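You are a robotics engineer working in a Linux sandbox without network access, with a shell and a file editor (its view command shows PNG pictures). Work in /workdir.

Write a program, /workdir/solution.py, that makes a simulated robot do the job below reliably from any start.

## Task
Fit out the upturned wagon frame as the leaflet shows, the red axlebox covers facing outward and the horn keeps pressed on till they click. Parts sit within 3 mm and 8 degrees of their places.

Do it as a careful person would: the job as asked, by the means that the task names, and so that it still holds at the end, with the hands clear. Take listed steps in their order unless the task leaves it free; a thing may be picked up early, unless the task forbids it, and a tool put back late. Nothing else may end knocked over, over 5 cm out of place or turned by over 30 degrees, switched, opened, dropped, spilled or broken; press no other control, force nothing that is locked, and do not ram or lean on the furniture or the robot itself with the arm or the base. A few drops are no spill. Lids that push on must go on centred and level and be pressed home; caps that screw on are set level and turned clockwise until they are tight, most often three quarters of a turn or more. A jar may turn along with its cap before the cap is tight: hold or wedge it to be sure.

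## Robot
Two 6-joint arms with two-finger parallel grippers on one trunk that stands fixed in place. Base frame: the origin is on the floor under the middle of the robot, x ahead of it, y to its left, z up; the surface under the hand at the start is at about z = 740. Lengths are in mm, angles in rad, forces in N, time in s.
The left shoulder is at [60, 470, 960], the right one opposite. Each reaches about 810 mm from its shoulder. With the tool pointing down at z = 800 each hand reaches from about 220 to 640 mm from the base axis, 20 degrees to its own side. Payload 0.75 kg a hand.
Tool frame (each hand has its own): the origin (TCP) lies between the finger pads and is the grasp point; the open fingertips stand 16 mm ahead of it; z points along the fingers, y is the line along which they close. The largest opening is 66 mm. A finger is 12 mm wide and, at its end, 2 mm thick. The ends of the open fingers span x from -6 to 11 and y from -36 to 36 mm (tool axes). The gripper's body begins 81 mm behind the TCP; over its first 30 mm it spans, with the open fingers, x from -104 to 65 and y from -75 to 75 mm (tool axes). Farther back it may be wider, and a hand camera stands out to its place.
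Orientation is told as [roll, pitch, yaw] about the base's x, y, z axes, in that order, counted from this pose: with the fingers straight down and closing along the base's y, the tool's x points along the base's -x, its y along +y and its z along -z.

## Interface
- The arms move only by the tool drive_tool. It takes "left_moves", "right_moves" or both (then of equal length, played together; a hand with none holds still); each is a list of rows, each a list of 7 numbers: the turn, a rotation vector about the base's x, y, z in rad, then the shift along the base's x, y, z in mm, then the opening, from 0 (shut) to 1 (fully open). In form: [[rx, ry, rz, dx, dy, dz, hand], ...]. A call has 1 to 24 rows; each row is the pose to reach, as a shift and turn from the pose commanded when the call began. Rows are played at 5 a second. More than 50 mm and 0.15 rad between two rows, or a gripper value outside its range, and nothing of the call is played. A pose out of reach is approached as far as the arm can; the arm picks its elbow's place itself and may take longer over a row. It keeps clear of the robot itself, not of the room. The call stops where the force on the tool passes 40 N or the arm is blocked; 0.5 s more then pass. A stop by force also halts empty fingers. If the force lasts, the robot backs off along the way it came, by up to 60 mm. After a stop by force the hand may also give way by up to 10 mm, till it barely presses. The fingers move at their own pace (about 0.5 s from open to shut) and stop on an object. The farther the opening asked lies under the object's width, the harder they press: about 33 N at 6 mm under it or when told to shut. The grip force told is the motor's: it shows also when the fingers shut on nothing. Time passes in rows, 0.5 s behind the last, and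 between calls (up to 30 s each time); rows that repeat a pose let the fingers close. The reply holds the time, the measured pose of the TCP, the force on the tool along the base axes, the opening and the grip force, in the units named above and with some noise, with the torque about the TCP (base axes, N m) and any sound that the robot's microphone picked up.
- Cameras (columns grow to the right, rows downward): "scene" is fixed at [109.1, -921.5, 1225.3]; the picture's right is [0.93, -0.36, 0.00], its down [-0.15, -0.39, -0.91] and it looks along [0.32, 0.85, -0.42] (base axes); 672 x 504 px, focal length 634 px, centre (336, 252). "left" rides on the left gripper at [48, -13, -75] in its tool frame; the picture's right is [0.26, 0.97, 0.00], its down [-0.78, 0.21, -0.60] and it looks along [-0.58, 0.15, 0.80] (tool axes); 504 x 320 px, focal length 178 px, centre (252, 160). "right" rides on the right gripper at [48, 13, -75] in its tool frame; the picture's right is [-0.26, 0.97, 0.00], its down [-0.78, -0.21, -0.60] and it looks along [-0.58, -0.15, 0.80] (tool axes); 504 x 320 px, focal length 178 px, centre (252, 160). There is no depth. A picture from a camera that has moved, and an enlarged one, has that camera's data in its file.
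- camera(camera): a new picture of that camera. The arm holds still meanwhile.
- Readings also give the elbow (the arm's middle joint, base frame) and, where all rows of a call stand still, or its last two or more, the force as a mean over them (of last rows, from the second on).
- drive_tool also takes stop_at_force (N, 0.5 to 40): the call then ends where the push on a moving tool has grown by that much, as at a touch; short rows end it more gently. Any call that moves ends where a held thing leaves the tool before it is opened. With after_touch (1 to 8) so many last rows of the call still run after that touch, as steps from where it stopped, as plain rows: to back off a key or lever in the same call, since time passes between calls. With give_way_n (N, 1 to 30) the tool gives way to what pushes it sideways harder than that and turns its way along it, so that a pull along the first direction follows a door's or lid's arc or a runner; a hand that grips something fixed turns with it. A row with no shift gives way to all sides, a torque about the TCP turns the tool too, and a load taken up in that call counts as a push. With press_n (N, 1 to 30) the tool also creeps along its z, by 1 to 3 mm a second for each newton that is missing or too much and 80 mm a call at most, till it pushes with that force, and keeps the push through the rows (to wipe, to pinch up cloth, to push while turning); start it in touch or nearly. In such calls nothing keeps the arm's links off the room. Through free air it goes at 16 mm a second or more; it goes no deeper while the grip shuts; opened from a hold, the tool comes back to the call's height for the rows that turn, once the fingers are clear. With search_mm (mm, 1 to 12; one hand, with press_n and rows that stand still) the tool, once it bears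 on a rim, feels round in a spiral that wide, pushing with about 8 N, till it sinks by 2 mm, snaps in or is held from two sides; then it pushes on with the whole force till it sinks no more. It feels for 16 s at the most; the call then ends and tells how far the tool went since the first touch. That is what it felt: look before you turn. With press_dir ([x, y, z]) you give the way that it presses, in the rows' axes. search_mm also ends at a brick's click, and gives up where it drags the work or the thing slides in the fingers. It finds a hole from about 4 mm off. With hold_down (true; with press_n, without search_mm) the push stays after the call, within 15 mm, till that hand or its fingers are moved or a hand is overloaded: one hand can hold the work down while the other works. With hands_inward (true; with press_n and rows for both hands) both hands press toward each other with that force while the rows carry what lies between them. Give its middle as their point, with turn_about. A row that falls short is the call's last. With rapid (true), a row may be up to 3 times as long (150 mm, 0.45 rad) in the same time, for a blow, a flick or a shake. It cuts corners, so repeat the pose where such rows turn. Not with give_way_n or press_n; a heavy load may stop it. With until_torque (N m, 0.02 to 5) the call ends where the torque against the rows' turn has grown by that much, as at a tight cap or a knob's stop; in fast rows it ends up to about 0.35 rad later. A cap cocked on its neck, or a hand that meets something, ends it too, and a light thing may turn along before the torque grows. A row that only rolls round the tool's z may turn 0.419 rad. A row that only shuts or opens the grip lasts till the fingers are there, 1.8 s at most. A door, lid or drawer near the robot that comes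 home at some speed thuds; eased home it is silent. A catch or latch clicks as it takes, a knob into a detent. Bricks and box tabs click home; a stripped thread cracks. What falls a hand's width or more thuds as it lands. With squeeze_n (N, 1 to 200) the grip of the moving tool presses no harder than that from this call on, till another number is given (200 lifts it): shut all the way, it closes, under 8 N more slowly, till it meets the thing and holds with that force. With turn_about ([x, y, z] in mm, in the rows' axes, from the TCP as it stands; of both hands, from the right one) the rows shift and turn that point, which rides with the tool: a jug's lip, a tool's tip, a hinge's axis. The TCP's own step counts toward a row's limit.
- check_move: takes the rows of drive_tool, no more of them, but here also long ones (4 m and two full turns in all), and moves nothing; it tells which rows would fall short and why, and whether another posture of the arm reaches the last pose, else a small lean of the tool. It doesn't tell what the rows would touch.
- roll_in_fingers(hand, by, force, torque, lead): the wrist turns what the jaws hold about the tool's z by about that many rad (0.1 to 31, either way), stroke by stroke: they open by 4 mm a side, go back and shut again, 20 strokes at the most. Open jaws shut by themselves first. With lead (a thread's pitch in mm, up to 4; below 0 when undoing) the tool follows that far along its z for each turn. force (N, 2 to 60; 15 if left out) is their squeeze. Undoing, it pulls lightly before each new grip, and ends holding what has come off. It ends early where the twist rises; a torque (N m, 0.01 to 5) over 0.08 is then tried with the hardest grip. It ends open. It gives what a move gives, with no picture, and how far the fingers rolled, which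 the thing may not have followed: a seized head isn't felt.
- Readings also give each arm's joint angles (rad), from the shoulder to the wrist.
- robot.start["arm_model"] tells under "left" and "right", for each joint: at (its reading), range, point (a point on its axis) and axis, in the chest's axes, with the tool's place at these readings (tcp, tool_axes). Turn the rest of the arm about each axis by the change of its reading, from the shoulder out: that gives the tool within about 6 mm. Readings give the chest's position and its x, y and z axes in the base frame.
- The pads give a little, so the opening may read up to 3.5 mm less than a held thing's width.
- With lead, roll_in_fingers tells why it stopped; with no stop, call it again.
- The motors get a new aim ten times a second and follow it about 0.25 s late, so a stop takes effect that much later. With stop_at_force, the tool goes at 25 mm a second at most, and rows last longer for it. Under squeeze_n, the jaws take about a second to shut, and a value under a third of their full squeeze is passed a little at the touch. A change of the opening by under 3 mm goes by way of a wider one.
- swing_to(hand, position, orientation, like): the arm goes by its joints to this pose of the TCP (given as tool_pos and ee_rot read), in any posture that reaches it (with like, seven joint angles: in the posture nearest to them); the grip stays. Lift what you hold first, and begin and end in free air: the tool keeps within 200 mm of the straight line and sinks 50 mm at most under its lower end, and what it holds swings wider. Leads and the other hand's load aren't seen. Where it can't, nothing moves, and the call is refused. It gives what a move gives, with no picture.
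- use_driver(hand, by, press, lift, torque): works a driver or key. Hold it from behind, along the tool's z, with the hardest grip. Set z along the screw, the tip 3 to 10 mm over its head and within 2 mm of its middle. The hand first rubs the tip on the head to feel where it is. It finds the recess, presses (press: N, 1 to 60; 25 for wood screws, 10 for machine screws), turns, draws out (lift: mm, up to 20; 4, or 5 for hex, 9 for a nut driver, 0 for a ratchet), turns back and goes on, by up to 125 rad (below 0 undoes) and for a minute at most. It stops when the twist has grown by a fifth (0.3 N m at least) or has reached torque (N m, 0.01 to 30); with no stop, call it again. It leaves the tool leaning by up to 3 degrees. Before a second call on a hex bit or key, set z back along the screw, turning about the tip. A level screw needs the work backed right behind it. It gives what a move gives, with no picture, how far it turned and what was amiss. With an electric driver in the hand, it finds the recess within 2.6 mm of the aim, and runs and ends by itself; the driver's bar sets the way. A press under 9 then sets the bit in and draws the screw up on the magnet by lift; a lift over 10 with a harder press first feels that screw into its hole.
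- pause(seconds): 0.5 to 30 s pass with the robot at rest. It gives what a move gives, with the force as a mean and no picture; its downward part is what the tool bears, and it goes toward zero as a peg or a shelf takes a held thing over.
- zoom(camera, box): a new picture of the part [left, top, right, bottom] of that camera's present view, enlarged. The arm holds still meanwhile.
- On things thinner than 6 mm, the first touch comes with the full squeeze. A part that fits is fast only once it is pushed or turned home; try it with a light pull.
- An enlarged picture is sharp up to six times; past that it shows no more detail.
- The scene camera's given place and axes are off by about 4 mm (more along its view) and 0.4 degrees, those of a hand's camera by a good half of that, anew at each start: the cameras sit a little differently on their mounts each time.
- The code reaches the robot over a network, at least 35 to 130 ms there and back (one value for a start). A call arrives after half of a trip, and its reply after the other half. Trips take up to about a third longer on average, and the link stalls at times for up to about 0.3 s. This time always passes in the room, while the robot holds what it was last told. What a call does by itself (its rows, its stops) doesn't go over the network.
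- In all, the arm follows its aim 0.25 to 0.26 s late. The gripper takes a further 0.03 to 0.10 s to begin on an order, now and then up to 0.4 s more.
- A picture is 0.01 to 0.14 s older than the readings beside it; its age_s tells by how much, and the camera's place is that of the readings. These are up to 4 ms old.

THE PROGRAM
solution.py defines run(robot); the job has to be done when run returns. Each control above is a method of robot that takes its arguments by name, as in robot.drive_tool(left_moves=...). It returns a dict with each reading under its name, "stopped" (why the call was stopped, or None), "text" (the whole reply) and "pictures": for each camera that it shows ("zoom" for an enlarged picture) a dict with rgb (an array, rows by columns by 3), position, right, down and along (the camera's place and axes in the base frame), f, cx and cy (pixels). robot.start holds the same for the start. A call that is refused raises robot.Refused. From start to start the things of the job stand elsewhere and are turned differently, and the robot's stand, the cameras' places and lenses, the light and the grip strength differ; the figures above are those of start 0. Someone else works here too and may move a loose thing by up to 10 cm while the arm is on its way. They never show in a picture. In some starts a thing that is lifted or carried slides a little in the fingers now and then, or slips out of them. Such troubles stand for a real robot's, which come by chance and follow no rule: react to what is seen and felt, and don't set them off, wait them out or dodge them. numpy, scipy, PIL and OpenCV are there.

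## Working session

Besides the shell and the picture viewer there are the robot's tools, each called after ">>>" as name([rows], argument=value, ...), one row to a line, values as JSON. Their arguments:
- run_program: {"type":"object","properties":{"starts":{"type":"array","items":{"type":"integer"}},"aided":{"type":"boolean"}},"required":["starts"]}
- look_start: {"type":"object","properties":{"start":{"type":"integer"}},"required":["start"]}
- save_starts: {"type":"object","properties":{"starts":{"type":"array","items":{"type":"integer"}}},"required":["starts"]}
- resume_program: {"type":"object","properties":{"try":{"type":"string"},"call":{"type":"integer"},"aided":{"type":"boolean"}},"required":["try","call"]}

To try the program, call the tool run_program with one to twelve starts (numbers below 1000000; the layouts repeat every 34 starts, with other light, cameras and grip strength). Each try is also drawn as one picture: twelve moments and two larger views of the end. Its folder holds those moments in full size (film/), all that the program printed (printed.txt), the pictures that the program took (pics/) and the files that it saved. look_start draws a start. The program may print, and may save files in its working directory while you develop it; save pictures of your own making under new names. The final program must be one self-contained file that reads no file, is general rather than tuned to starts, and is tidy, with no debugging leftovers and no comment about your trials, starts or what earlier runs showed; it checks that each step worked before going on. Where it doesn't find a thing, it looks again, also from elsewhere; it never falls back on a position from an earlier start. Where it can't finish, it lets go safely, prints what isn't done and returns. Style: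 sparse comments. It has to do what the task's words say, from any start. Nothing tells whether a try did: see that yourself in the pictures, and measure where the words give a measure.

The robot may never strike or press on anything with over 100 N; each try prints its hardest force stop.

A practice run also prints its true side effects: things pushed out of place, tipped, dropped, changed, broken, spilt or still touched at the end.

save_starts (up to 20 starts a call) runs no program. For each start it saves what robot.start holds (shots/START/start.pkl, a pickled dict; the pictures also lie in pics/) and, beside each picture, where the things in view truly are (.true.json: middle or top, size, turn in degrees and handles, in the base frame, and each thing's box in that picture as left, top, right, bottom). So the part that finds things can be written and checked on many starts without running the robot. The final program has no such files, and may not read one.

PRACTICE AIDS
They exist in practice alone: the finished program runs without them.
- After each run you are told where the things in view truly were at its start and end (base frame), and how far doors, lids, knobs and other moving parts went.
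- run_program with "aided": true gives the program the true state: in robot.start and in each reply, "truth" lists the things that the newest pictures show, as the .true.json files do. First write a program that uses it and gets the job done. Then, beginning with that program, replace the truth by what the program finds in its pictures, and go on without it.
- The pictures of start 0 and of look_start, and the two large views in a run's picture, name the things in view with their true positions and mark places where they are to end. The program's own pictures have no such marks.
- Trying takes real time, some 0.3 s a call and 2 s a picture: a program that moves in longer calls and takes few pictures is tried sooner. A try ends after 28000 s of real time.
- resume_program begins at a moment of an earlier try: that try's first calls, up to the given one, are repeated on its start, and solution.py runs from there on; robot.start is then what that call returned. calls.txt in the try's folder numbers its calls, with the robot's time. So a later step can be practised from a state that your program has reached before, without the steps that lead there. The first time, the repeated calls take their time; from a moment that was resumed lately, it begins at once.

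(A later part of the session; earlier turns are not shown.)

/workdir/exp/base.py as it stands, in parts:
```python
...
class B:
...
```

View /workdir/tmp/a.png

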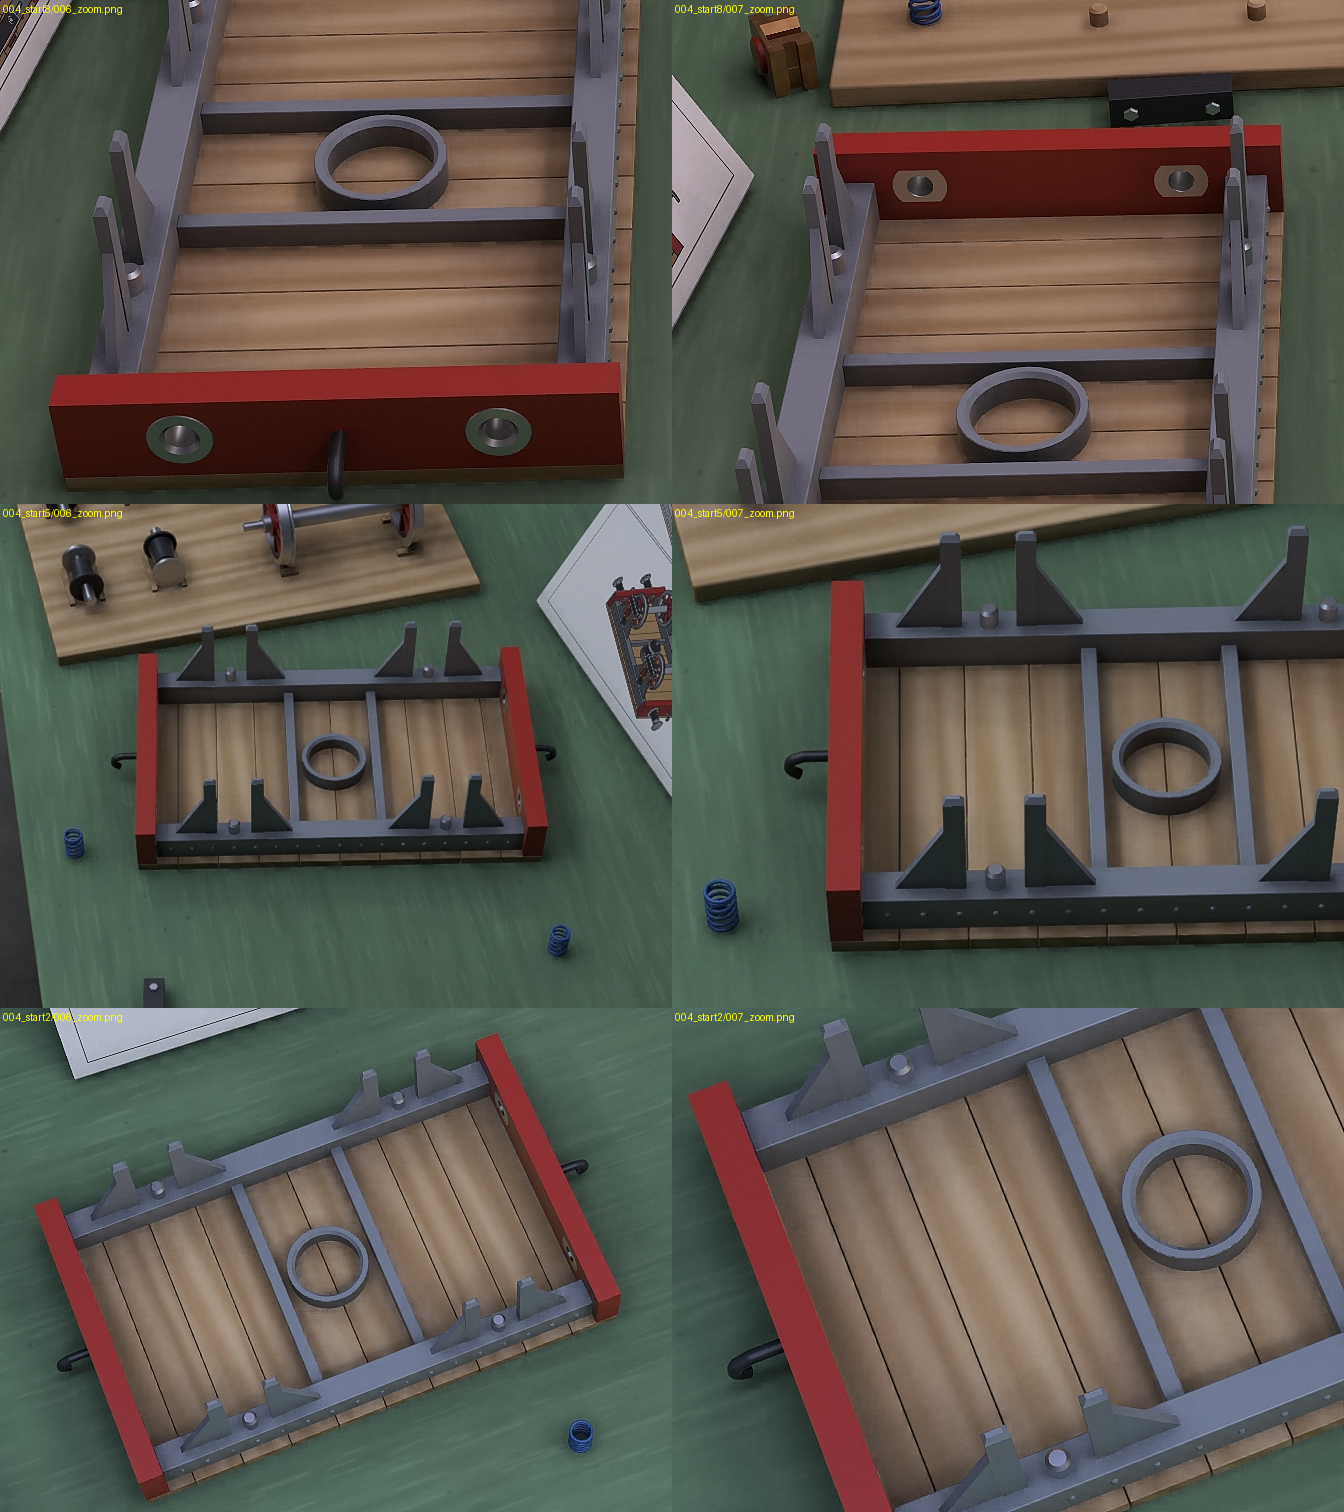

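```bash
cd /workdir; mkdir -p src; cat > src/a_geom.py <<'E'
import itertools

import cv2
import numpy as np
from scipy import ndimage
from scipy.optimize import least_squares
from scipy.spatial import ConvexHull
from scipy.spatial.transform import Rotation

# ---------------------------------------------------------------- poses

X, Y, Z = np.eye(3)
DEG = np.pi / 180
norm = np.linalg.norm


def unit(v):
    return v / np.maximum(norm(v, axis=-1, keepdims=True), 1e-12)


def rot(vector):
    return cv2.Rodrigues(np.asarray(vector, float))[0]


def rotvec(R):
    return Rotation.from_matrix(R).as_rotvec()


def pose(p=(0, 0, 0), R=np.eye(3)):
    T = np.eye(4)
    T[:3, :3], T[:3, 3] = R, p
    return T


def inv(T):
    return pose(-T[:3, :3].T @ T[:3, 3], T[:3, :3].T)


def at(T, points):
    return np.asarray(points, float) @ T[:3, :3].T + T[:3, 3]


def shifted(T, by):
    return pose(T[:3, 3] + by, T[:3, :3])


def moved(T, step):
    """T shifted by step[:3] and turned about its own origin by step[3:]."""
    return pose(T[:3, 3] + step[:3], rot(step[3:]) @ T[:3, :3])


def step_to(A, B):
    return np.r_[B[:3, 3] - A[:3, 3], rotvec(B[:3, :3] @ A[:3, :3].T)]


def wrap(a):
    return (a + np.pi) % (2 * np.pi) - np.pi


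def heading(v):
    return np.arctan2(v[1], v[0])


def angle(a, b):
    return np.arccos(np.clip(unit(a) @ unit(b), -1, 1))


# ---------------------------------------------------------------- shapes

def box(x, y, z):
    return np.array(list(itertools.product(x, y, z)), float)


def circle(r, z, n=32):
    a = np.arange(n) * 2 * np.pi / n
    return np.c_[r * np.cos(a), r * np.sin(a), np.full(n, z)]


def lathe(*profile, n=32):
    return np.vstack([circle(r, z, n) for r, z in profile])


class Solid:
    """The convex hull of some points."""

    def __init__(self, points, paint):
        hull = ConvexHull(points)
        self.paint = paint
        self.corners = points[hull.vertices]
        self.low, self.high = points.min(0), points.max(0)
        self.planes = hull.equations[np.unique(np.round(hull.equations, 4) + 0.0, axis=0, return_index=True)[1]]
        self.edges = []
        for i, (corners, neighbours) in enumerate(zip(hull.simplices, hull.neighbors)):
            for k, j in enumerate(neighbours):
                n1, n2 = hull.equations[[i, j], :3]
                if i < j and n1 @ n2 < 0.99999:
                    self.edges.append((*points[np.delete(corners, k)], n1, n2))

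    def distance(self, points):
        return (points @ self.planes[:, :3].T + self.planes[:, 3]).max(1)

    def entry(self, eye, rays, grow=0.0):
        """Where along each ray the solid begins, in ray lengths; inf for a miss."""
        out = np.full(len(rays), np.inf)
        safe = np.where(np.abs(rays) < 1e-9, 1e-9, rays)
        a, b = (self.low - grow - eye) / safe, (self.high + grow - eye) / safe
        near = np.flatnonzero(np.minimum(a, b).max(1) <= np.maximum(a, b).min(1))
        if len(near):
            speed = rays[near] @ self.planes[:, :3].T
            speed[np.abs(speed) < 1e-9] = 1e-9
            t = (grow - self.planes[:, 3] - self.planes[:, :3] @ eye) / speed
            first = np.where(speed < 0, t, -np.inf).max(1)
            last = np.where(speed > 0, t, np.inf).min(1)
            out[near] = np.where((first < last) & (last > 0), first, np.inf)
        return out


class Shape:
    """Convex solids, with points along all edges that a camera may see."""

    def __init__(self, solids, loops=(), spacing=0.5):
        self.solids = [Solid(np.asarray(points, float), paint) for points, paint in solids]
        self.corners = np.vstack([s.corners for s in self.solids])
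        self.hull = self.corners[ConvexHull(self.corners).vertices]
        edges = [(*e, k) for k, s in enumerate(self.solids) for e in s.edges]
        edges += [(a, b, n, n, -1) for loop, n in loops for a, b in zip(loop, np.roll(loop, 1, 0))]
        a, b, n1, n2, owner = (np.array(column) for column in zip(*edges))
        count = np.ceil(norm(b - a, axis=1) / spacing).astype(int)
        e = np.repeat(np.arange(len(a)), count)
        part = np.concatenate([(np.arange(n) + 0.5) / n for n in count])
        P, along = a[e] + (b - a)[e] * part[:, None], unit(b - a)[e]
        keep = (owner[e] < 0) | ~self._seams(P, along, n1[e], n2[e], owner[e])
        e = e[keep]
        self.P, self.along, self.n1, self.n2, self.owner = P[keep], along[keep], n1[e], n2[e], owner[e]
        self.length = (norm(b - a, axis=1) / count)[e]
        self.round = ((self.n1 * self.n2).sum(1) > 0.94) & (self.owner >= 0)
        self.rank = np.arange(len(e)) * 0.618034 % 1

    def _seams(self, P, along, n1, n2, owner):
        """Edge points that are buried, or where a face runs on flush in the same paint."""
        seam = np.zeros(len(P), bool)
        paints = np.array([s.paint for s in self.solids])[owner]
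        for k, solid in enumerate(self.solids):
            near = np.flatnonzero((owner != k) & ((P > solid.low - 0.1) & (P < solid.high + 0.1)).all(1))
            seam[near] |= solid.distance(P[near] + 0.02 * unit(n1[near] + n2[near])) < 0
            for n, other in ((n1[near], n2[near]), (n2[near], n1[near])):
                on = np.cross(n, along[near])
                beyond = P[near] + 0.05 * on * np.sign((on * other).sum(1))[:, None]
                flush = (solid.distance(beyond - 0.01 * n) < 0) & (solid.distance(beyond + 0.01 * n) > 0)
                seam[near] |= flush & (paints[near] == solid.paint)
        return seam

    def outline(self, eye):
        """Edge points turned toward the eye: indices and places."""
        to_eye = eye - self.P
        f1, f2 = (to_eye * self.n1).sum(1) > 0, (to_eye * self.n2).sum(1) > 0
        i = np.flatnonzero(np.where(self.round, f1 != f2, f1 | f2))
        return i, self.P[i]

    def hides(self, eye, points, grow=-0.03):
        rays = points - eye
        limit = 1 - 0.1 / norm(rays, axis=1)
        hidden = np.zeros(len(points), bool)
        for solid in self.solids:
            hidden |= solid.entry(eye, rays, grow) < limit
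        return hidden

    def distance(self, points, reach=30.0):
        out = np.full(len(points), reach)
        for solid in self.solids:
            gap = norm(np.maximum(0, np.maximum(solid.low - points, points - solid.high)), axis=1)
            near = np.flatnonzero(gap < np.maximum(out, 1e-6))
            if len(near):
                d = solid.distance(points[near])
                out[near] = np.minimum(out[near], np.where(gap[near] > 0, np.maximum(d, gap[near]), d))
        return out


E
cat > src/c_vision.py <<'E'
# ---------------------------------------------------------------- fitting shapes to pictures

class View:
    def __init__(self, picture, T=None):
        self.rgb = np.asarray(picture["rgb"], np.float32)
        self.f = picture["f"]
        self.centre = np.array([picture["cx"], picture["cy"]]) - 0.5
        self.size = np.array(self.rgb.shape[1::-1])
        self.T = camera_pose(picture) if T is None else T
        self.smooth = cv2.GaussianBlur(self.rgb, (0, 0), 0.7)

    @property
    def eye(self):
        return self.T[:3, 3]

    def project(self, points):
        c = (points - self.eye) @ self.T[:3, :3]
        return self.centre + self.f * c[..., :2] / np.maximum(c[..., 2:], 1e-3)

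    def rays(self, pixels):
        xy = (np.asarray(pixels, float) - self.centre) / self.f
        return xy @ self.T[:3, :2].T + self.T[:3, 2]

    def on_level(self, pixels, z):
        rays = self.rays(pixels)
        return self.eye + rays * ((z - self.eye[2]) / np.minimum(rays[..., 2:], -1e-3))

    def shows(self, pixels, margin=0):
        return ((pixels >= margin) & (pixels <= self.size - 1 - margin)).all(-1)


def camera_pose(picture):
    u, _, vt = np.linalg.svd(np.array([picture[k] for k in ("right", "down", "along")]).T)
    return pose(picture["position"], u @ vt)


def sample(image, pixels):
    pixels = np.asarray(pixels, np.float32)
    return cv2.remap(image, pixels[..., 0], pixels[..., 1], cv2.INTER_LINEAR, borderMode=cv2.BORDER_REPLICATE)


def visible_edges(shape, T, view, blockers=(), gap=3.0):
    """Edge points (in the shape's axes) that the view shows, and their normals in the picture."""
    eye = at(inv(T), view.eye)
    i, P = shape.outline(eye)
    u = view.project(at(T, P))
    run = view.project(at(T, P + shape.along[i] * shape.length[i, None])) - u
    keep = np.flatnonzero(view.shows(u, 3) & (shape.rank[i] * gap < norm(run, axis=1)))
    for other, place, grow in blockers:
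        back = inv(place)
        keep = keep[~other.hides(at(back, view.eye), at(back @ T, P[keep]), grow)]
    keep = keep[~shape.hides(eye, P[keep])]
    return P[keep], unit(run[keep]) @ [[0, 1], [-1, 0]]


def find_edges(view, u, normal, reach):
    """The strongest steps of colour across each point: offsets in pixels and weights."""
    s = np.arange(-np.ceil(reach) - 2, np.ceil(reach) + 2.1, 0.5 if reach < 6 else 1.0)
    line = u[:, None] + normal[:, None] * s[:, None]
    side = (normal @ [[0, 1], [-1, 0]])[:, None] * 1.3
    profile = (sample(view.smooth, line - side) + sample(view.smooth, line) + sample(view.smooth, line + side)) / 3
    ds = s[1] - s[0]
    g = norm(profile[:, 2:] - profile[:, :-2], axis=2) / (2 * ds)
    a, b, c = g[:, :-2], g[:, 1:-1], g[:, 2:]
    offset = s[2:-2] + ds * np.clip((a - c) / np.minimum(2 * (a - 2 * b + c), -1e-6), -0.5, 0.5)
    level = 2.0 + 0.04 * profile[:, 2:-2].mean(2)
    weight = np.where((b > a) & (b >= c), b ** 2 / (b ** 2 + (2 * level) ** 2) * (b > 0.6 * level), 0)
    best = np.argsort(-weight, axis=1)[:, :4]
    return np.take_along_axis(offset, best, 1), np.take_along_axis(weight, best, 1)


def belief(mm, degrees, axes=np.eye(3)):
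    """Information matrix of a pose that is known this well along the given axes."""
    A = np.kron(np.eye(2), axes)
    return A @ np.diag(np.r_[np.ones(3) * mm, np.ones(3) * degrees * DEG] ** -2.0) @ A.T


class Fit:
    def __init__(self, T, score=0.0, count=0, info=np.zeros((6, 6))):
        self.T, self.score, self.count, self.info = T, score, count, info


def fit(shape, T, views, blockers=(), prior=belief(30, 20), reaches=(8, 4, 2), anchor=None, gap=3.0):
    """Moves the shape till its edges lie on those of the pictures. The score is the share that does."""
    anchor = T if anchor is None else anchor
    for reach in reaches:
        found = []
        for view in views:
            P, normal = visible_edges(shape, T, view, blockers, gap)
            if len(P) > 3:
                u = view.project(at(T, P))
                found.append((view, P, normal, u, *find_edges(view, u, normal, reach)))
        if not found:
            return Fit(T)
        for sigma in np.geomspace(0.6 * reach, max(0.25 * reach, 0.6), 5):
            info, pull, matched = np.zeros((6, 6)), np.zeros(6), []
            for view, P, normal, u, offset, weight in found:
                W = at(T, P)
                c = (W - view.eye) @ view.T[:3, :3]
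                miss = offset - ((view.project(W) - u) * normal).sum(1)[:, None]
                w = weight * np.exp(-0.5 * (miss / sigma) ** 2)
                matched.append((np.minimum(3 * weight, 1) * np.exp(-0.5 * miss ** 2)).max(1))
                w /= w.sum(1, keepdims=True) + 0.15
                d = np.c_[normal, -(normal * c[:, :2]).sum(1) / c[:, 2]] * (view.f / c[:, 2:]) @ view.T[:3, :3].T
                J = np.c_[d, np.cross(W - T[:3, 3], d)]
                info += J.T * w.sum(1) @ J / (2 * sigma) ** 2
                pull += J.T @ (w * miss).sum(1) / (2 * sigma) ** 2
            T = moved(T, np.linalg.solve(info + prior, pull + prior @ step_to(T, anchor)))
    matched = np.concatenate(matched)
    return Fit(T, matched.mean(), len(matched), info)


E
cat > tools/dev.py <<'E'
import sys,glob,json,pickle,os,time
import numpy as np,cv2
np.set_printoptions(precision=2,suppress=True,linewidth=170)
sys.path.insert(0,'/workdir/tools')
for _f in sorted(glob.glob('/workdir/src/*.py')): exec(compile(open(_f).read(),_f,'exec'))
def loadpic(fn):
    d=json.load(open(fn[:-4]+'.json')); d['rgb']=cv2.imread(fn)[:,:,::-1].copy(); return d
def draw(view,items,blockers=(),sc=2,txt='',gain=1.0):
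    im=cv2.resize(np.clip(255*(view.rgb/255)**(1/gain),0,255).astype(np.uint8)[:,:,::-1],None,fx=sc,fy=sc,interpolation=cv2.INTER_CUBIC)
    for k,(shape,T) in enumerate(items):
        P,n=visible_edges(shape,T,view,blockers,4/sc)
        for u in view.project(at(T,P)):
            x,y=np.round((u+.5)*sc-.5).astype(int); im[y,x]=[(0,255,255),(255,255,0),(255,0,255)][k%3]
    cv2.putText(im,txt,(4,14),0,.5,(255,255,255),1,cv2.LINE_AA)
    return im
def grid(fn,ims,n=2):
    ims=list(ims);h=max(i.shape[0] for i in ims);w=max(i.shape[1] for i in ims)
    M=np.zeros((h*((len(ims)+n-1)//n),w*n,3),np.uint8)
    for k,i in enumerate(ims): M[k//n*h:k//n*h+i.shape[0],k%n*w:k%n*w+i.shape[1]]=i if i.ndim==3 else i[...,None]
    cv2.imwrite(fn if '/' in fn else '/workdir/tmp/'+fn,M)
def runpics(run):
    """log entries that took a picture, with the picture"""
    L=pickle.load(open(f'/workdir/runs/{run}/log.pkl','rb'))
    E=[l for l in L if l['name'] in('camera','zoom')]
    F=[f for f in sorted(glob.glob(f'/workdir/runs/{run}/pics/*.png'),key=lambda f:int(os.path.basename(f).split('_')[0])) if not os.path.basename(f).startswith('000_')]
    assert len(E)==len(F),(len(E),len(F))
    for l,f in zip(E,F):
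        l['file']=f; p=list(l['pics'].values())[0]; p['rgb']=cv2.imread(f)[:,:,::-1].copy(); l['pic']=p
    return L,E
def bundle(make,par,free,obs,iters=4,reach=3,verbose=True):
    """make(par)->(solids,loops); obs: dicts views,T,blockers,prior. Fits shape parameters and poses."""
    par=dict(par)
    for it in range(iters):
        sol,loops=make(par); sh=Shape(sol,loops,par.get('_sp',.5))
        V=np.vstack([np.asarray(s[0],float) for s in sol]+[l[0] for l in loops])
        own=np.concatenate([np.full(len(s[0]),k) for k,s in enumerate(sol)]+[np.full(len(l[0]),-1) for l in loops])
        D=[]
        for k in free:
            s2,l2=make({**par,k:par[k]+1e-3}); D.append((np.vstack([np.asarray(s[0],float) for s in s2]+[l[0] for l in l2])-V)/1e-3)
        D=np.array(D)
        dP=np.zeros((len(sh.P),len(free),3))
        for o in np.unique(sh.owner):
            I=np.flatnonzero(sh.owner==o);K=np.flatnonzero(own==o)
            d=V[K][None]-sh.P[I][:,None]; t=(d*sh.along[I][:,None]).sum(2); on=norm(d-t[...,None]*sh.along[I][:,None],axis=2)<1e-5
            a=np.where(on&(t<0),t,-1e9).argmax(1);b=np.where(on&(t>0),t,1e9).argmin(1);r=np.arange(len(I))
            w=(t[r,b]/(t[r,b]-t[r,a]))[:,None,None]
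            dP[I]=w*D[:,K[a]].transpose(1,0,2)+(1-w)*D[:,K[b]].transpose(1,0,2)
        from scipy.spatial import cKDTree
        tree=cKDTree(sh.P)
        H=np.eye(len(free))*.5;g=np.zeros(len(free));sc=[]
        for o in obs:
            o.setdefault('anchor',o['T']); pr=o.get('prior',belief(30,20))
            F=fit(sh,o['T'],o['views'],o.get('blockers',()),pr,(reach,2),anchor=o['anchor']);T=o['T']=F.T;sc.append(F.score);o['score']=F.score
            A=np.zeros((6+len(free),)*2);B=np.zeros(6+len(free));A[:6,:6]=pr;B[:6]=pr@step_to(T,o['anchor'])
            for v in o['views']:
                P,n=visible_edges(sh,T,v,o.get('blockers',()),2)
                if len(P)<4: continue
                W=at(T,P);u=v.project(W);off,wt=find_edges(v,u,n,reach)
                w=wt*np.exp(-.5*(off/(reach/2.5))**2);w/=w.sum(1,keepdims=True)+.15
                c=(W-v.eye)@v.T[:3,:3];d=np.c_[n,-(n*c[:,:2]).sum(1)/c[:,2]]*(v.f/c[:,2:])@v.T[:3,:3].T
                J=np.c_[d,np.cross(W-T[:3,3],d),np.einsum('nk,nfk->nf',d@T[:3,:3],dP[tree.query(P)[1]])]
                A+=J.T*w.sum(1)@J;B+=J.T@(w*off).sum(1)
            S=np.linalg.solve(A[:6,:6],np.c_[A[:6,6:],B[:6]])
            H+=A[6:,6:]-A[6:,:6]@S[:,:-1];g+=B[6:]-A[6:,:6]@S[:,-1]
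        d=np.linalg.solve(H,g)
        for k,x in zip(free,d): par[k]+=x
    if verbose: print('score %.3f'%np.mean(sc),' '.join('%s=%.2f'%(k,par[k]) for k in free))
    return par,Shape(*make(par),par.get('_sp',.5))
E
cat > tools/m_frame.py <<'E'
from dev import *
def make(p):
    g=type('o',(),p);S=[];Lp=[]
    S.append((box((-g.fx,g.fx),(-g.fy,g.fy),(0,g.fz)),'wood'))
    S.append((lathe((g.ro,g.fz),(g.ro,g.rz)),'grey'));Lp.append((circle(g.ri,g.rz+.01),Z))
    for s in(1,-1):
        S.append((box((s*g.hi,s*g.ho),(-g.hy,g.hy),(g.fz,g.hz)),'red'))
        S.append((box((-g.hi,g.hi),(s*g.si,s*g.so),(g.fz,g.sz)),'grey'))
        S.append((box((s*g.ci,s*g.co),(-g.si,g.si),(g.fz,g.cz)),'grey'))
        for t in(1,-1):
            c=np.array([s*g.ax,t*g.ay,0])
            S.append((lathe((g.pr,g.sz),(g.pr,g.pz1),(g.pr2,g.pz),n=20)+c,'steel'))
            for r in(g.br,g.br2): Lp.append((circle(r,0)[:,[2,0,1]]+[s*(g.ho+.05),t*g.by,g.bz],s*X))
            for k in(1,-1):
                S.append((np.vstack([box((k*g.ni,k*g.no),(-g.ny,g.ny),(g.sz,g.nz1)),box((k*(g.ni+g.ch),k*(g.no-g.ch)),(-g.ny+g.ch,g.ny-g.ch),(g.nz,))])+c,'grey'))
                S.append((np.vstack([box((k*g.no,k*g.gx),(-g.gy,g.gy),(g.sz,)),box((k*g.no,),(-g.gy,g.gy),(g.gz,))])+c,'grey'))
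    return S,Lp
par=dict(_sp=1.,fx=120,fy=78,fz=6,ro=20,ri=17,rz=16,hi=110,ho=120,hy=78,hz=36,si=59,so=73,sz=22,ci=22.5,co=27.5,cz=16,ax=65,ay=66,pr=3.3,pr2=2.3,pz1=29,pz=30,br=9,br2=5,by=44,bz=22,ni=10,no=16,ny=2.5,nz1=66,nz=68,ch=1,gx=34,gy=2,gz=52)
if __name__=='__main__':
    sh=Shape(*make(par),1.);print(len(sh.P))
    obs=[]
    for run in['004_start2','004_start5','004_start8']:
        L,E=runpics(run);t=L[0]['rep']['truth'][0]
        V=[View(e['pic']) for e in E if e['tag']=='scene']
        T=pose([*t['centre'][:2],740],rot(Z*t['yaw']*DEG))
        t0=time.time()
        F=fit(sh,T,V[:1],prior=belief(10,1),reaches=(10,6,4,2));F=fit(sh,F.T,V[1:],prior=belief(10,1),reaches=(10,6,4));print(F.score,F.count,step_to(T,F.T),time.time()-t0)
        obs.append(dict(views=V[1:],T=F.T,anchor=T,prior=belief(6,.5)))
    V=[View(loadpic(f'/workdir/runs/002_start0/pics/{n}.png')) for n in('000_scene','007_zoom','008_zoom','009_zoom')]
    T=pose([494,9,740],rot(-84*DEG*Z));F=fit(sh,T,V[:1],prior=belief(10,1),reaches=(10,6,4,2));F=fit(sh,F.T,V[1:],prior=belief(10,1),reaches=(10,6,4));print(F.score)
    obs.append(dict(views=V[1:],T=F.T,anchor=T,prior=belief(6,.5)))
    free=[k for k in par if k not in('_sp','hy')]
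    for r in(10,6,3,2): par,sh=bundle(make,par,free,obs,4,r)
    for o in obs: print(step_to(o['anchor'],o['T'])*[1,1,1,57,57,57])
    pickle.dump(par,open('/workdir/tmp/frame_par.pkl','wb'))
    grid('a.png',[draw(o['views'][2],[(sh,o['T'])],sc=1.4) for o in obs])
E
cd tools; python3 m_frame.py
```

```text
8488
0.37161738502611014 6778 [-4.29  4.91 23.34 -0.03  0.05 -0.02] 0.19081330299377441
0.47771426036426623 7473 [ 0.84  3.03 14.55 -0.   -0.    0.01] 0.1843888759613037
0.5751084315747449 8998 [-6.37 -3.5  -2.28 -0.03 -0.   -0.01] 0.21350836753845215
0.43347820141912635
score 0.777 fx=125.07 fy=77.78 fz=5.04 ro=19.83 ri=17.27 rz=14.35 hi=112.53 ho=124.78 hz=33.32 si=59.29 so=72.98 sz=21.11 ci=23.96 co=29.79 cz=14.08 ax=64.94 ay=66.00 pr=2.75 pr2=2.35 pz1=27.93 pz=28.07 br=9.07 br2=5.01 by=44.01 bz=19.64 ni=10.37 no=17.85 ny=1.74 nz1=65.04 nz=66.24 ch=0.75 gx=35.98 gy=1.42 gz=51.74
score 0.857 fx=124.98 fy=77.91 fz=5.54 ro=20.30 ri=16.69 rz=14.78 hi=112.94 ho=125.10 hz=33.66 si=59.23 so=72.97 sz=21.42 ci=24.09 co=29.88 cz=14.47 ax=65.04 ay=66.01 pr=3.14 pr2=2.35 pz1=28.44 pz=28.07 br=9.22 br2=5.35 by=44.01 bz=19.63 ni=10.38 no=18.09 ny=1.97 nz1=65.19 nz=67.72 ch=1.15 gx=36.10 gy=1.61 gz=51.43
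score 0.878 fx=124.86 fy=77.94 fz=5.57 ro=20.35 ri=16.39 rz=14.86 hi=112.92 ho=125.02 hz=33.71 si=59.20 so=72.91 sz=21.44 ci=24.14 co=29.83 cz=14.52 ax=64.98 ay=66.02 pr=3.59 pr2=2.35 pz1=28.43 pz=28.07 br=9.23 br2=5.64 by=44.02 bz=19.61 ni=10.40 no=18.03 ny=2.01 nz1=65.21 nz=67.80 ch=1.22 gx=36.19 gy=1.60 gz=51.61
score 0.882 fx=124.85 fy=77.96 fz=5.57 ro=20.32 ri=16.35 rz=14.82 hi=112.91 ho=125.00 hz=33.69 si=59.15 so=72.93 sz=21.37 ci=24.15 co=29.82 cz=14.50 ax=64.97 ay=66.02 pr=3.69 pr2=2.35 pz1=28.53 pz=28.07 br=9.26 br2=5.67 by=44.03 bz=19.63 ni=10.40 no=18.01 ny=2.03 nz1=65.19 nz=67.75 ch=1.22 gx=36.22 gy=1.57 gz=51.64
[ 8.33  3.16 -3.73  0.05 -0.22 -0.31]
[ 1.75 10.45  7.33  0.44 -0.23  0.36]
[-6.55 -4.34 -0.98 -0.09 -0.01 -0.46]
[-4.31  1.3   3.84  0.14 -0.15  0.42]
```

View /workdir/tmp/a.png

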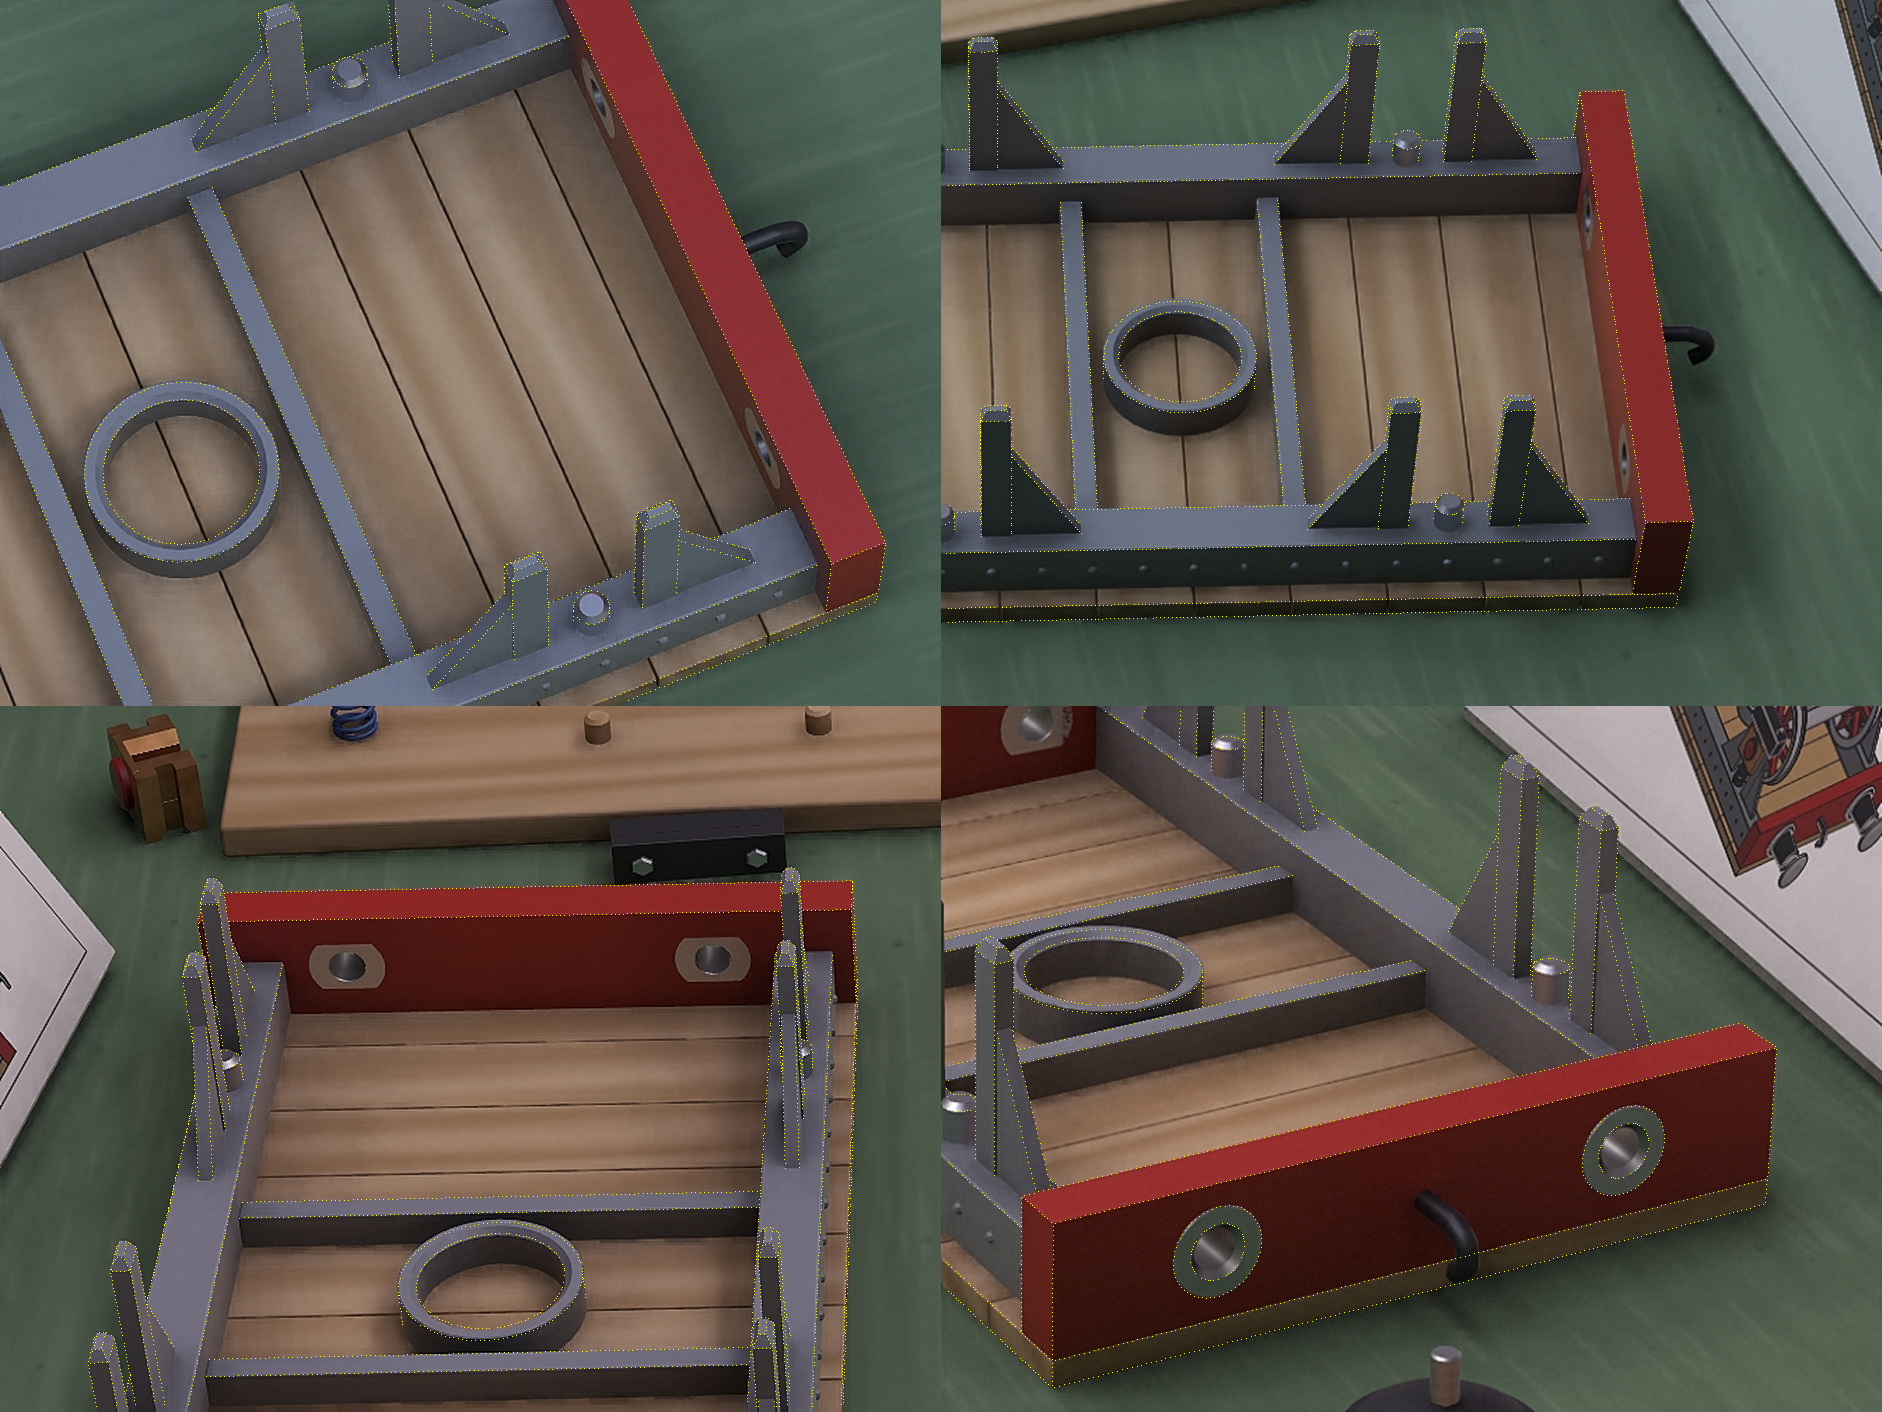

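```bash
cd /workdir/tools; cat > cal1.py <<'E'
from dev import *
import m_frame,kin
par=pickle.load(open('../tmp/frame_par.pkl','rb'))
par.update(fx=125,fy=78,fz=6,ro=20.4,ri=16.4,rz=15,hi=113,ho=125,hz=34,si=59,so=73,sz=22,ci=24,co=30,cz=15,ax=65,ay=66,pr=3.7,pr2=2.5,pz1=28.8,pz=30,bz=20,by=44,nz=68,nz1=65.5)
sh=Shape(*m_frame.make(par),1.)
top=np.array([[s*x,y,34] for s in(1,-1) for x in(116,119,122) for y in np.linspace(-75,75,25)])
ring=np.array([[s*119,t*y,34] for s in(1,-1) for t in (1,-1) for y in (86,90,94)])
out=[];ims=[]
for run in sys.argv[1:]:
    L,E=runpics(run);t=L[0]['rep']['truth'][0]
    T0=pose([*t['centre'][:2],740],rot(Z*t['yaw']*DEG))
    for e in E:
        if e['tag']!='cal':continue
        v=View(e['pic']);C=v.T.copy();c=v.smooth
        red=(c[...,0]>2.2*c[...,1])&(c[...,0]>50);dark=c.max(2)<50
        M=cv2.GaussianBlur(np.float32(red*1.+(dark&~red)*.3),(0,0),2)
        cand=[]
        for w in itertools.product(np.arange(-8,8.1,1.),np.arange(-8,8.1,1.),(-4,-2,0,2,4)):
            v.T=pose(C[:3,3],rot(np.array(w)*DEG)@C[:3,:3]);u=v.project(at(T0,top))
            cand.append((np.where(v.shows(u),sample(M,u[None])[0],.3).mean()-.0005*np.dot(w,w),v.T))
        cand.sort(key=lambda x:-x[0]);best=None
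        for s,Tc in cand[:40:5]:
            v.T=Tc;F=fit(sh,T0,[v],reaches=(8,6,4,3,2,2))
            if best is None or F.score>best[0].score: best=(F,Tc)
        F,v.T=best
        Ct=T0@inv(F.T)@v.T
        h=e['args']['camera'];Tr=pose(*kin.pose(e['last'],h));Tt=Ct@inv(C)@Tr
        d=step_to(Tr,Tt)
        if run==sys.argv[1]:print(h[0],'%.2f'%F.score,F.count,d[:3],d[3:]/DEG,'tool',Tr[:3,:3].T@d[3:]/DEG,kin.ik(h,Tr[:3,3],Tr[:3,:3]))
        out.append(dict(run=run,h=h,Tr=Tr,C=C,Ct=Ct,score=F.score,count=F.count,last=e['last'],n=e['n']))
        ims.append(draw(v,[(sh,F.T)],sc=1,txt='%.2f'%F.score))
pickle.dump(out,open('../tmp/cal1.pkl','wb'))
grid('a.png',ims[:32:2],4)
E
python3 cal1.py 004_start2 004_start5 004_start8
```

```text
r 0.50 841 [-6.46 10.39 23.3 ] [-3.11  0.09  0.36] tool [ 2.32  1.93 -0.83] [0.9  0.82 0.84 0.07 1.12 0.28]
r 0.69 914 [-3.51 -1.84  2.95] [1.51 1.19 0.32] tool [-1.79  0.69  0.35] [ 1.03  0.86  0.89 -0.15  1.08  0.78]
r 0.68 800 [-3.23 -2.02  3.95] [1.57 0.9  0.11] tool [-1.73  0.3   0.45] [ 1.03  0.77  1.   -0.02  1.03  0.7 ]
r 0.65 970 [-0.9  -3.52  3.57] [ 1.73  0.59 -0.36] tool [-1.47 -0.72  0.87] [0.99 0.77 1.14 0.04 0.82 0.28]
r 0.67 835 [-2.7  -3.92  2.3 ] [ 1.34  0.94 -0.38] tool [-1.21 -0.6   0.99] [ 1.07  0.62  1.32 -0.19  0.82  0.12]
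r 0.77 897 [-1.98 -3.99  1.98] [1.32 0.95 0.33] tool [-1.31 -0.93  0.43] [ 1.07  0.66  1.05 -0.15  0.97 -0.12]
r 0.75 1107 [ 1.27 -4.16  4.76] [1.79 1.08 0.06] tool [-0.63 -1.9   0.59] [ 0.95  0.7   1.11  0.04  0.97 -0.84]
r 0.67 766 [-3.71 -1.94  1.53] [1.48 1.1  0.03] tool [-1.72  0.38  0.57] [ 1.08  0.6   1.25 -0.15  0.99  0.73]
r 0.67 1005 [-3.75 -3.01 -0.22] [1.21 1.24 0.5 ] tool [-1.79  0.06  0.18] [ 1.04  0.8   0.94 -0.35  1.11  0.41]
r 0.57 700 [-2.78 -5.98 11.33] [3.33 2.85 1.31] tool [-4.33  1.36 -0.55] [ 1.01  0.82  0.74 -0.07  1.43  0.62]
r 0.68 1161 [-1.51 -0.51  6.67] [1.82 1.11 0.45] tool [-2.04  0.76 -0.06] [0.85 0.95 0.68 0.1  1.3  0.62]
r 0.69 804 [-3.23 -3.14  3.61] [ 1.37  0.94 -0.14] tool [-1.33 -0.68  0.74] [ 1.01  0.58  1.26 -0.11  0.93 -0.  ]
r 0.69 775 [-3.88 -1.17  3.47] [1.56 1.33 0.82] tool [-1.83  1.22 -0.18] [ 1.08  0.86  0.74 -0.12  1.26  0.98]
r 0.70 718 [-3.16 -2.32  4.36] [1.39 1.21 0.07] tool [-1.55  0.77  0.63] [ 1.08  0.66  1.15 -0.1   0.95  0.87]
r 0.67 993 [ 0.48 -2.87  7.27] [1.85 1.04 0.1 ] tool [-1.69 -1.21  0.44] [ 0.9   0.77  0.88  0.19  1.13 -0.26]
r 0.66 761 [-4.33 -1.29  3.07] [1.53 1.14 0.45] tool [-1.83  0.68  0.11] [ 1.05  0.75  0.95 -0.12  1.17  0.79]
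l 0.72 1161 [ 2.64  5.02 -5.3 ] [-0.92  1.82  1.79] tool [-0.76  1.84 -1.84] [-0.79  0.61  1.38  0.18  1.07 -1.57]
l 0.80 911 [ 1.78  4.49 -4.73] [-1.16  1.92  1.48] tool [-1.46  1.38 -1.78] [-0.74  0.54  1.33  0.07  1.1  -2.03]
l 0.69 805 [ 2.33  2.04 -5.27] [-0.73  1.86  1.64] tool [-0.15  1.73 -1.91] [-0.9   0.33  1.62  0.03  1.03 -1.3 ]
l 0.77 840 [ 0.9   4.77 -4.16] [-1.3   1.93  1.35] tool [-1.67  1.6  -1.38] [-0.72  0.57  1.27  0.05  1.27 -2.1 ]
l 0.58 943 [ 1.53  2.45 -4.93] [-0.93  1.99  2.11] tool [ 1.24  1.74 -2.17] [-0.73  0.29  1.84  0.25  0.89 -0.46]
l 0.78 875 [-0.32 -0.99 -2.38] [-1.71  2.18  1.26] tool [ 2.8   0.4  -1.11] [-0.58  0.51  1.36 -0.1   1.37  0.15]
l 0.75 795 [ 0.84  4.71 -4.09] [-1.68  1.88  1.29] tool [-1.46  1.99 -1.4 ] [-0.67  0.48  1.4  -0.04  1.23 -2.03]
l 0.79 883 [ 0.89 -1.8  -0.97] [-1.88  2.04  0.99] tool [ 2.68  0.16 -1.2 ] [-0.54  0.48  1.36 -0.27  1.29  0.2 ]
l 0.73 1259 [ 1.89  4.45 -5.79] [-0.98  2.1   1.84] tool [ 1.05  2.2  -1.67] [-0.81  0.57  1.41  0.33  1.12 -0.72]
l 0.76 1136 [-1.06 -2.47 -2.36] [-1.65  1.86  1.53] tool [ 1.68 -1.58 -1.79] [-0.49  0.38  1.67 -0.2   1.04  1.11]
l 0.78 1029 [ 3.14  2.52 -5.11] [-1.04  2.08  1.92] tool [ 1.29  1.43 -2.32] [-0.67  0.3   1.74  0.27  0.75 -0.19]
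l 0.80 997 [ 2.46  7.03 -5.47] [-0.83  2.3   0.94] tool [-1.53  2.12 -0.18] [-0.93  1.01  0.55  0.38  1.76 -1.79]
l 0.66 1160 [ 2.42  5.77 -5.46] [-0.85  1.78  1.86] tool [-0.97  1.85 -1.73] [-0.82  0.66  1.35  0.24  1.12 -1.67]
l 0.76 830 [ 4.76  3.72 -5.84] [-0.32  1.91  1.97] tool [-0.35  1.65 -2.19] [-1.02  0.41  1.59  0.31  0.86 -1.15]
l 0.81 899 [ 1.67  3.72 -4.62] [-1.11  1.95  1.27] tool [-1.3   1.7  -1.43] [-0.72  0.58  1.2   0.04  1.26 -1.85]
l 0.76 1070 [-1.95  1.44 -5.25] [-0.88  2.23  1.85] tool [ 2.11 -1.17 -1.83] [-0.71  0.4   1.61  0.17  1.05  1.04]
```

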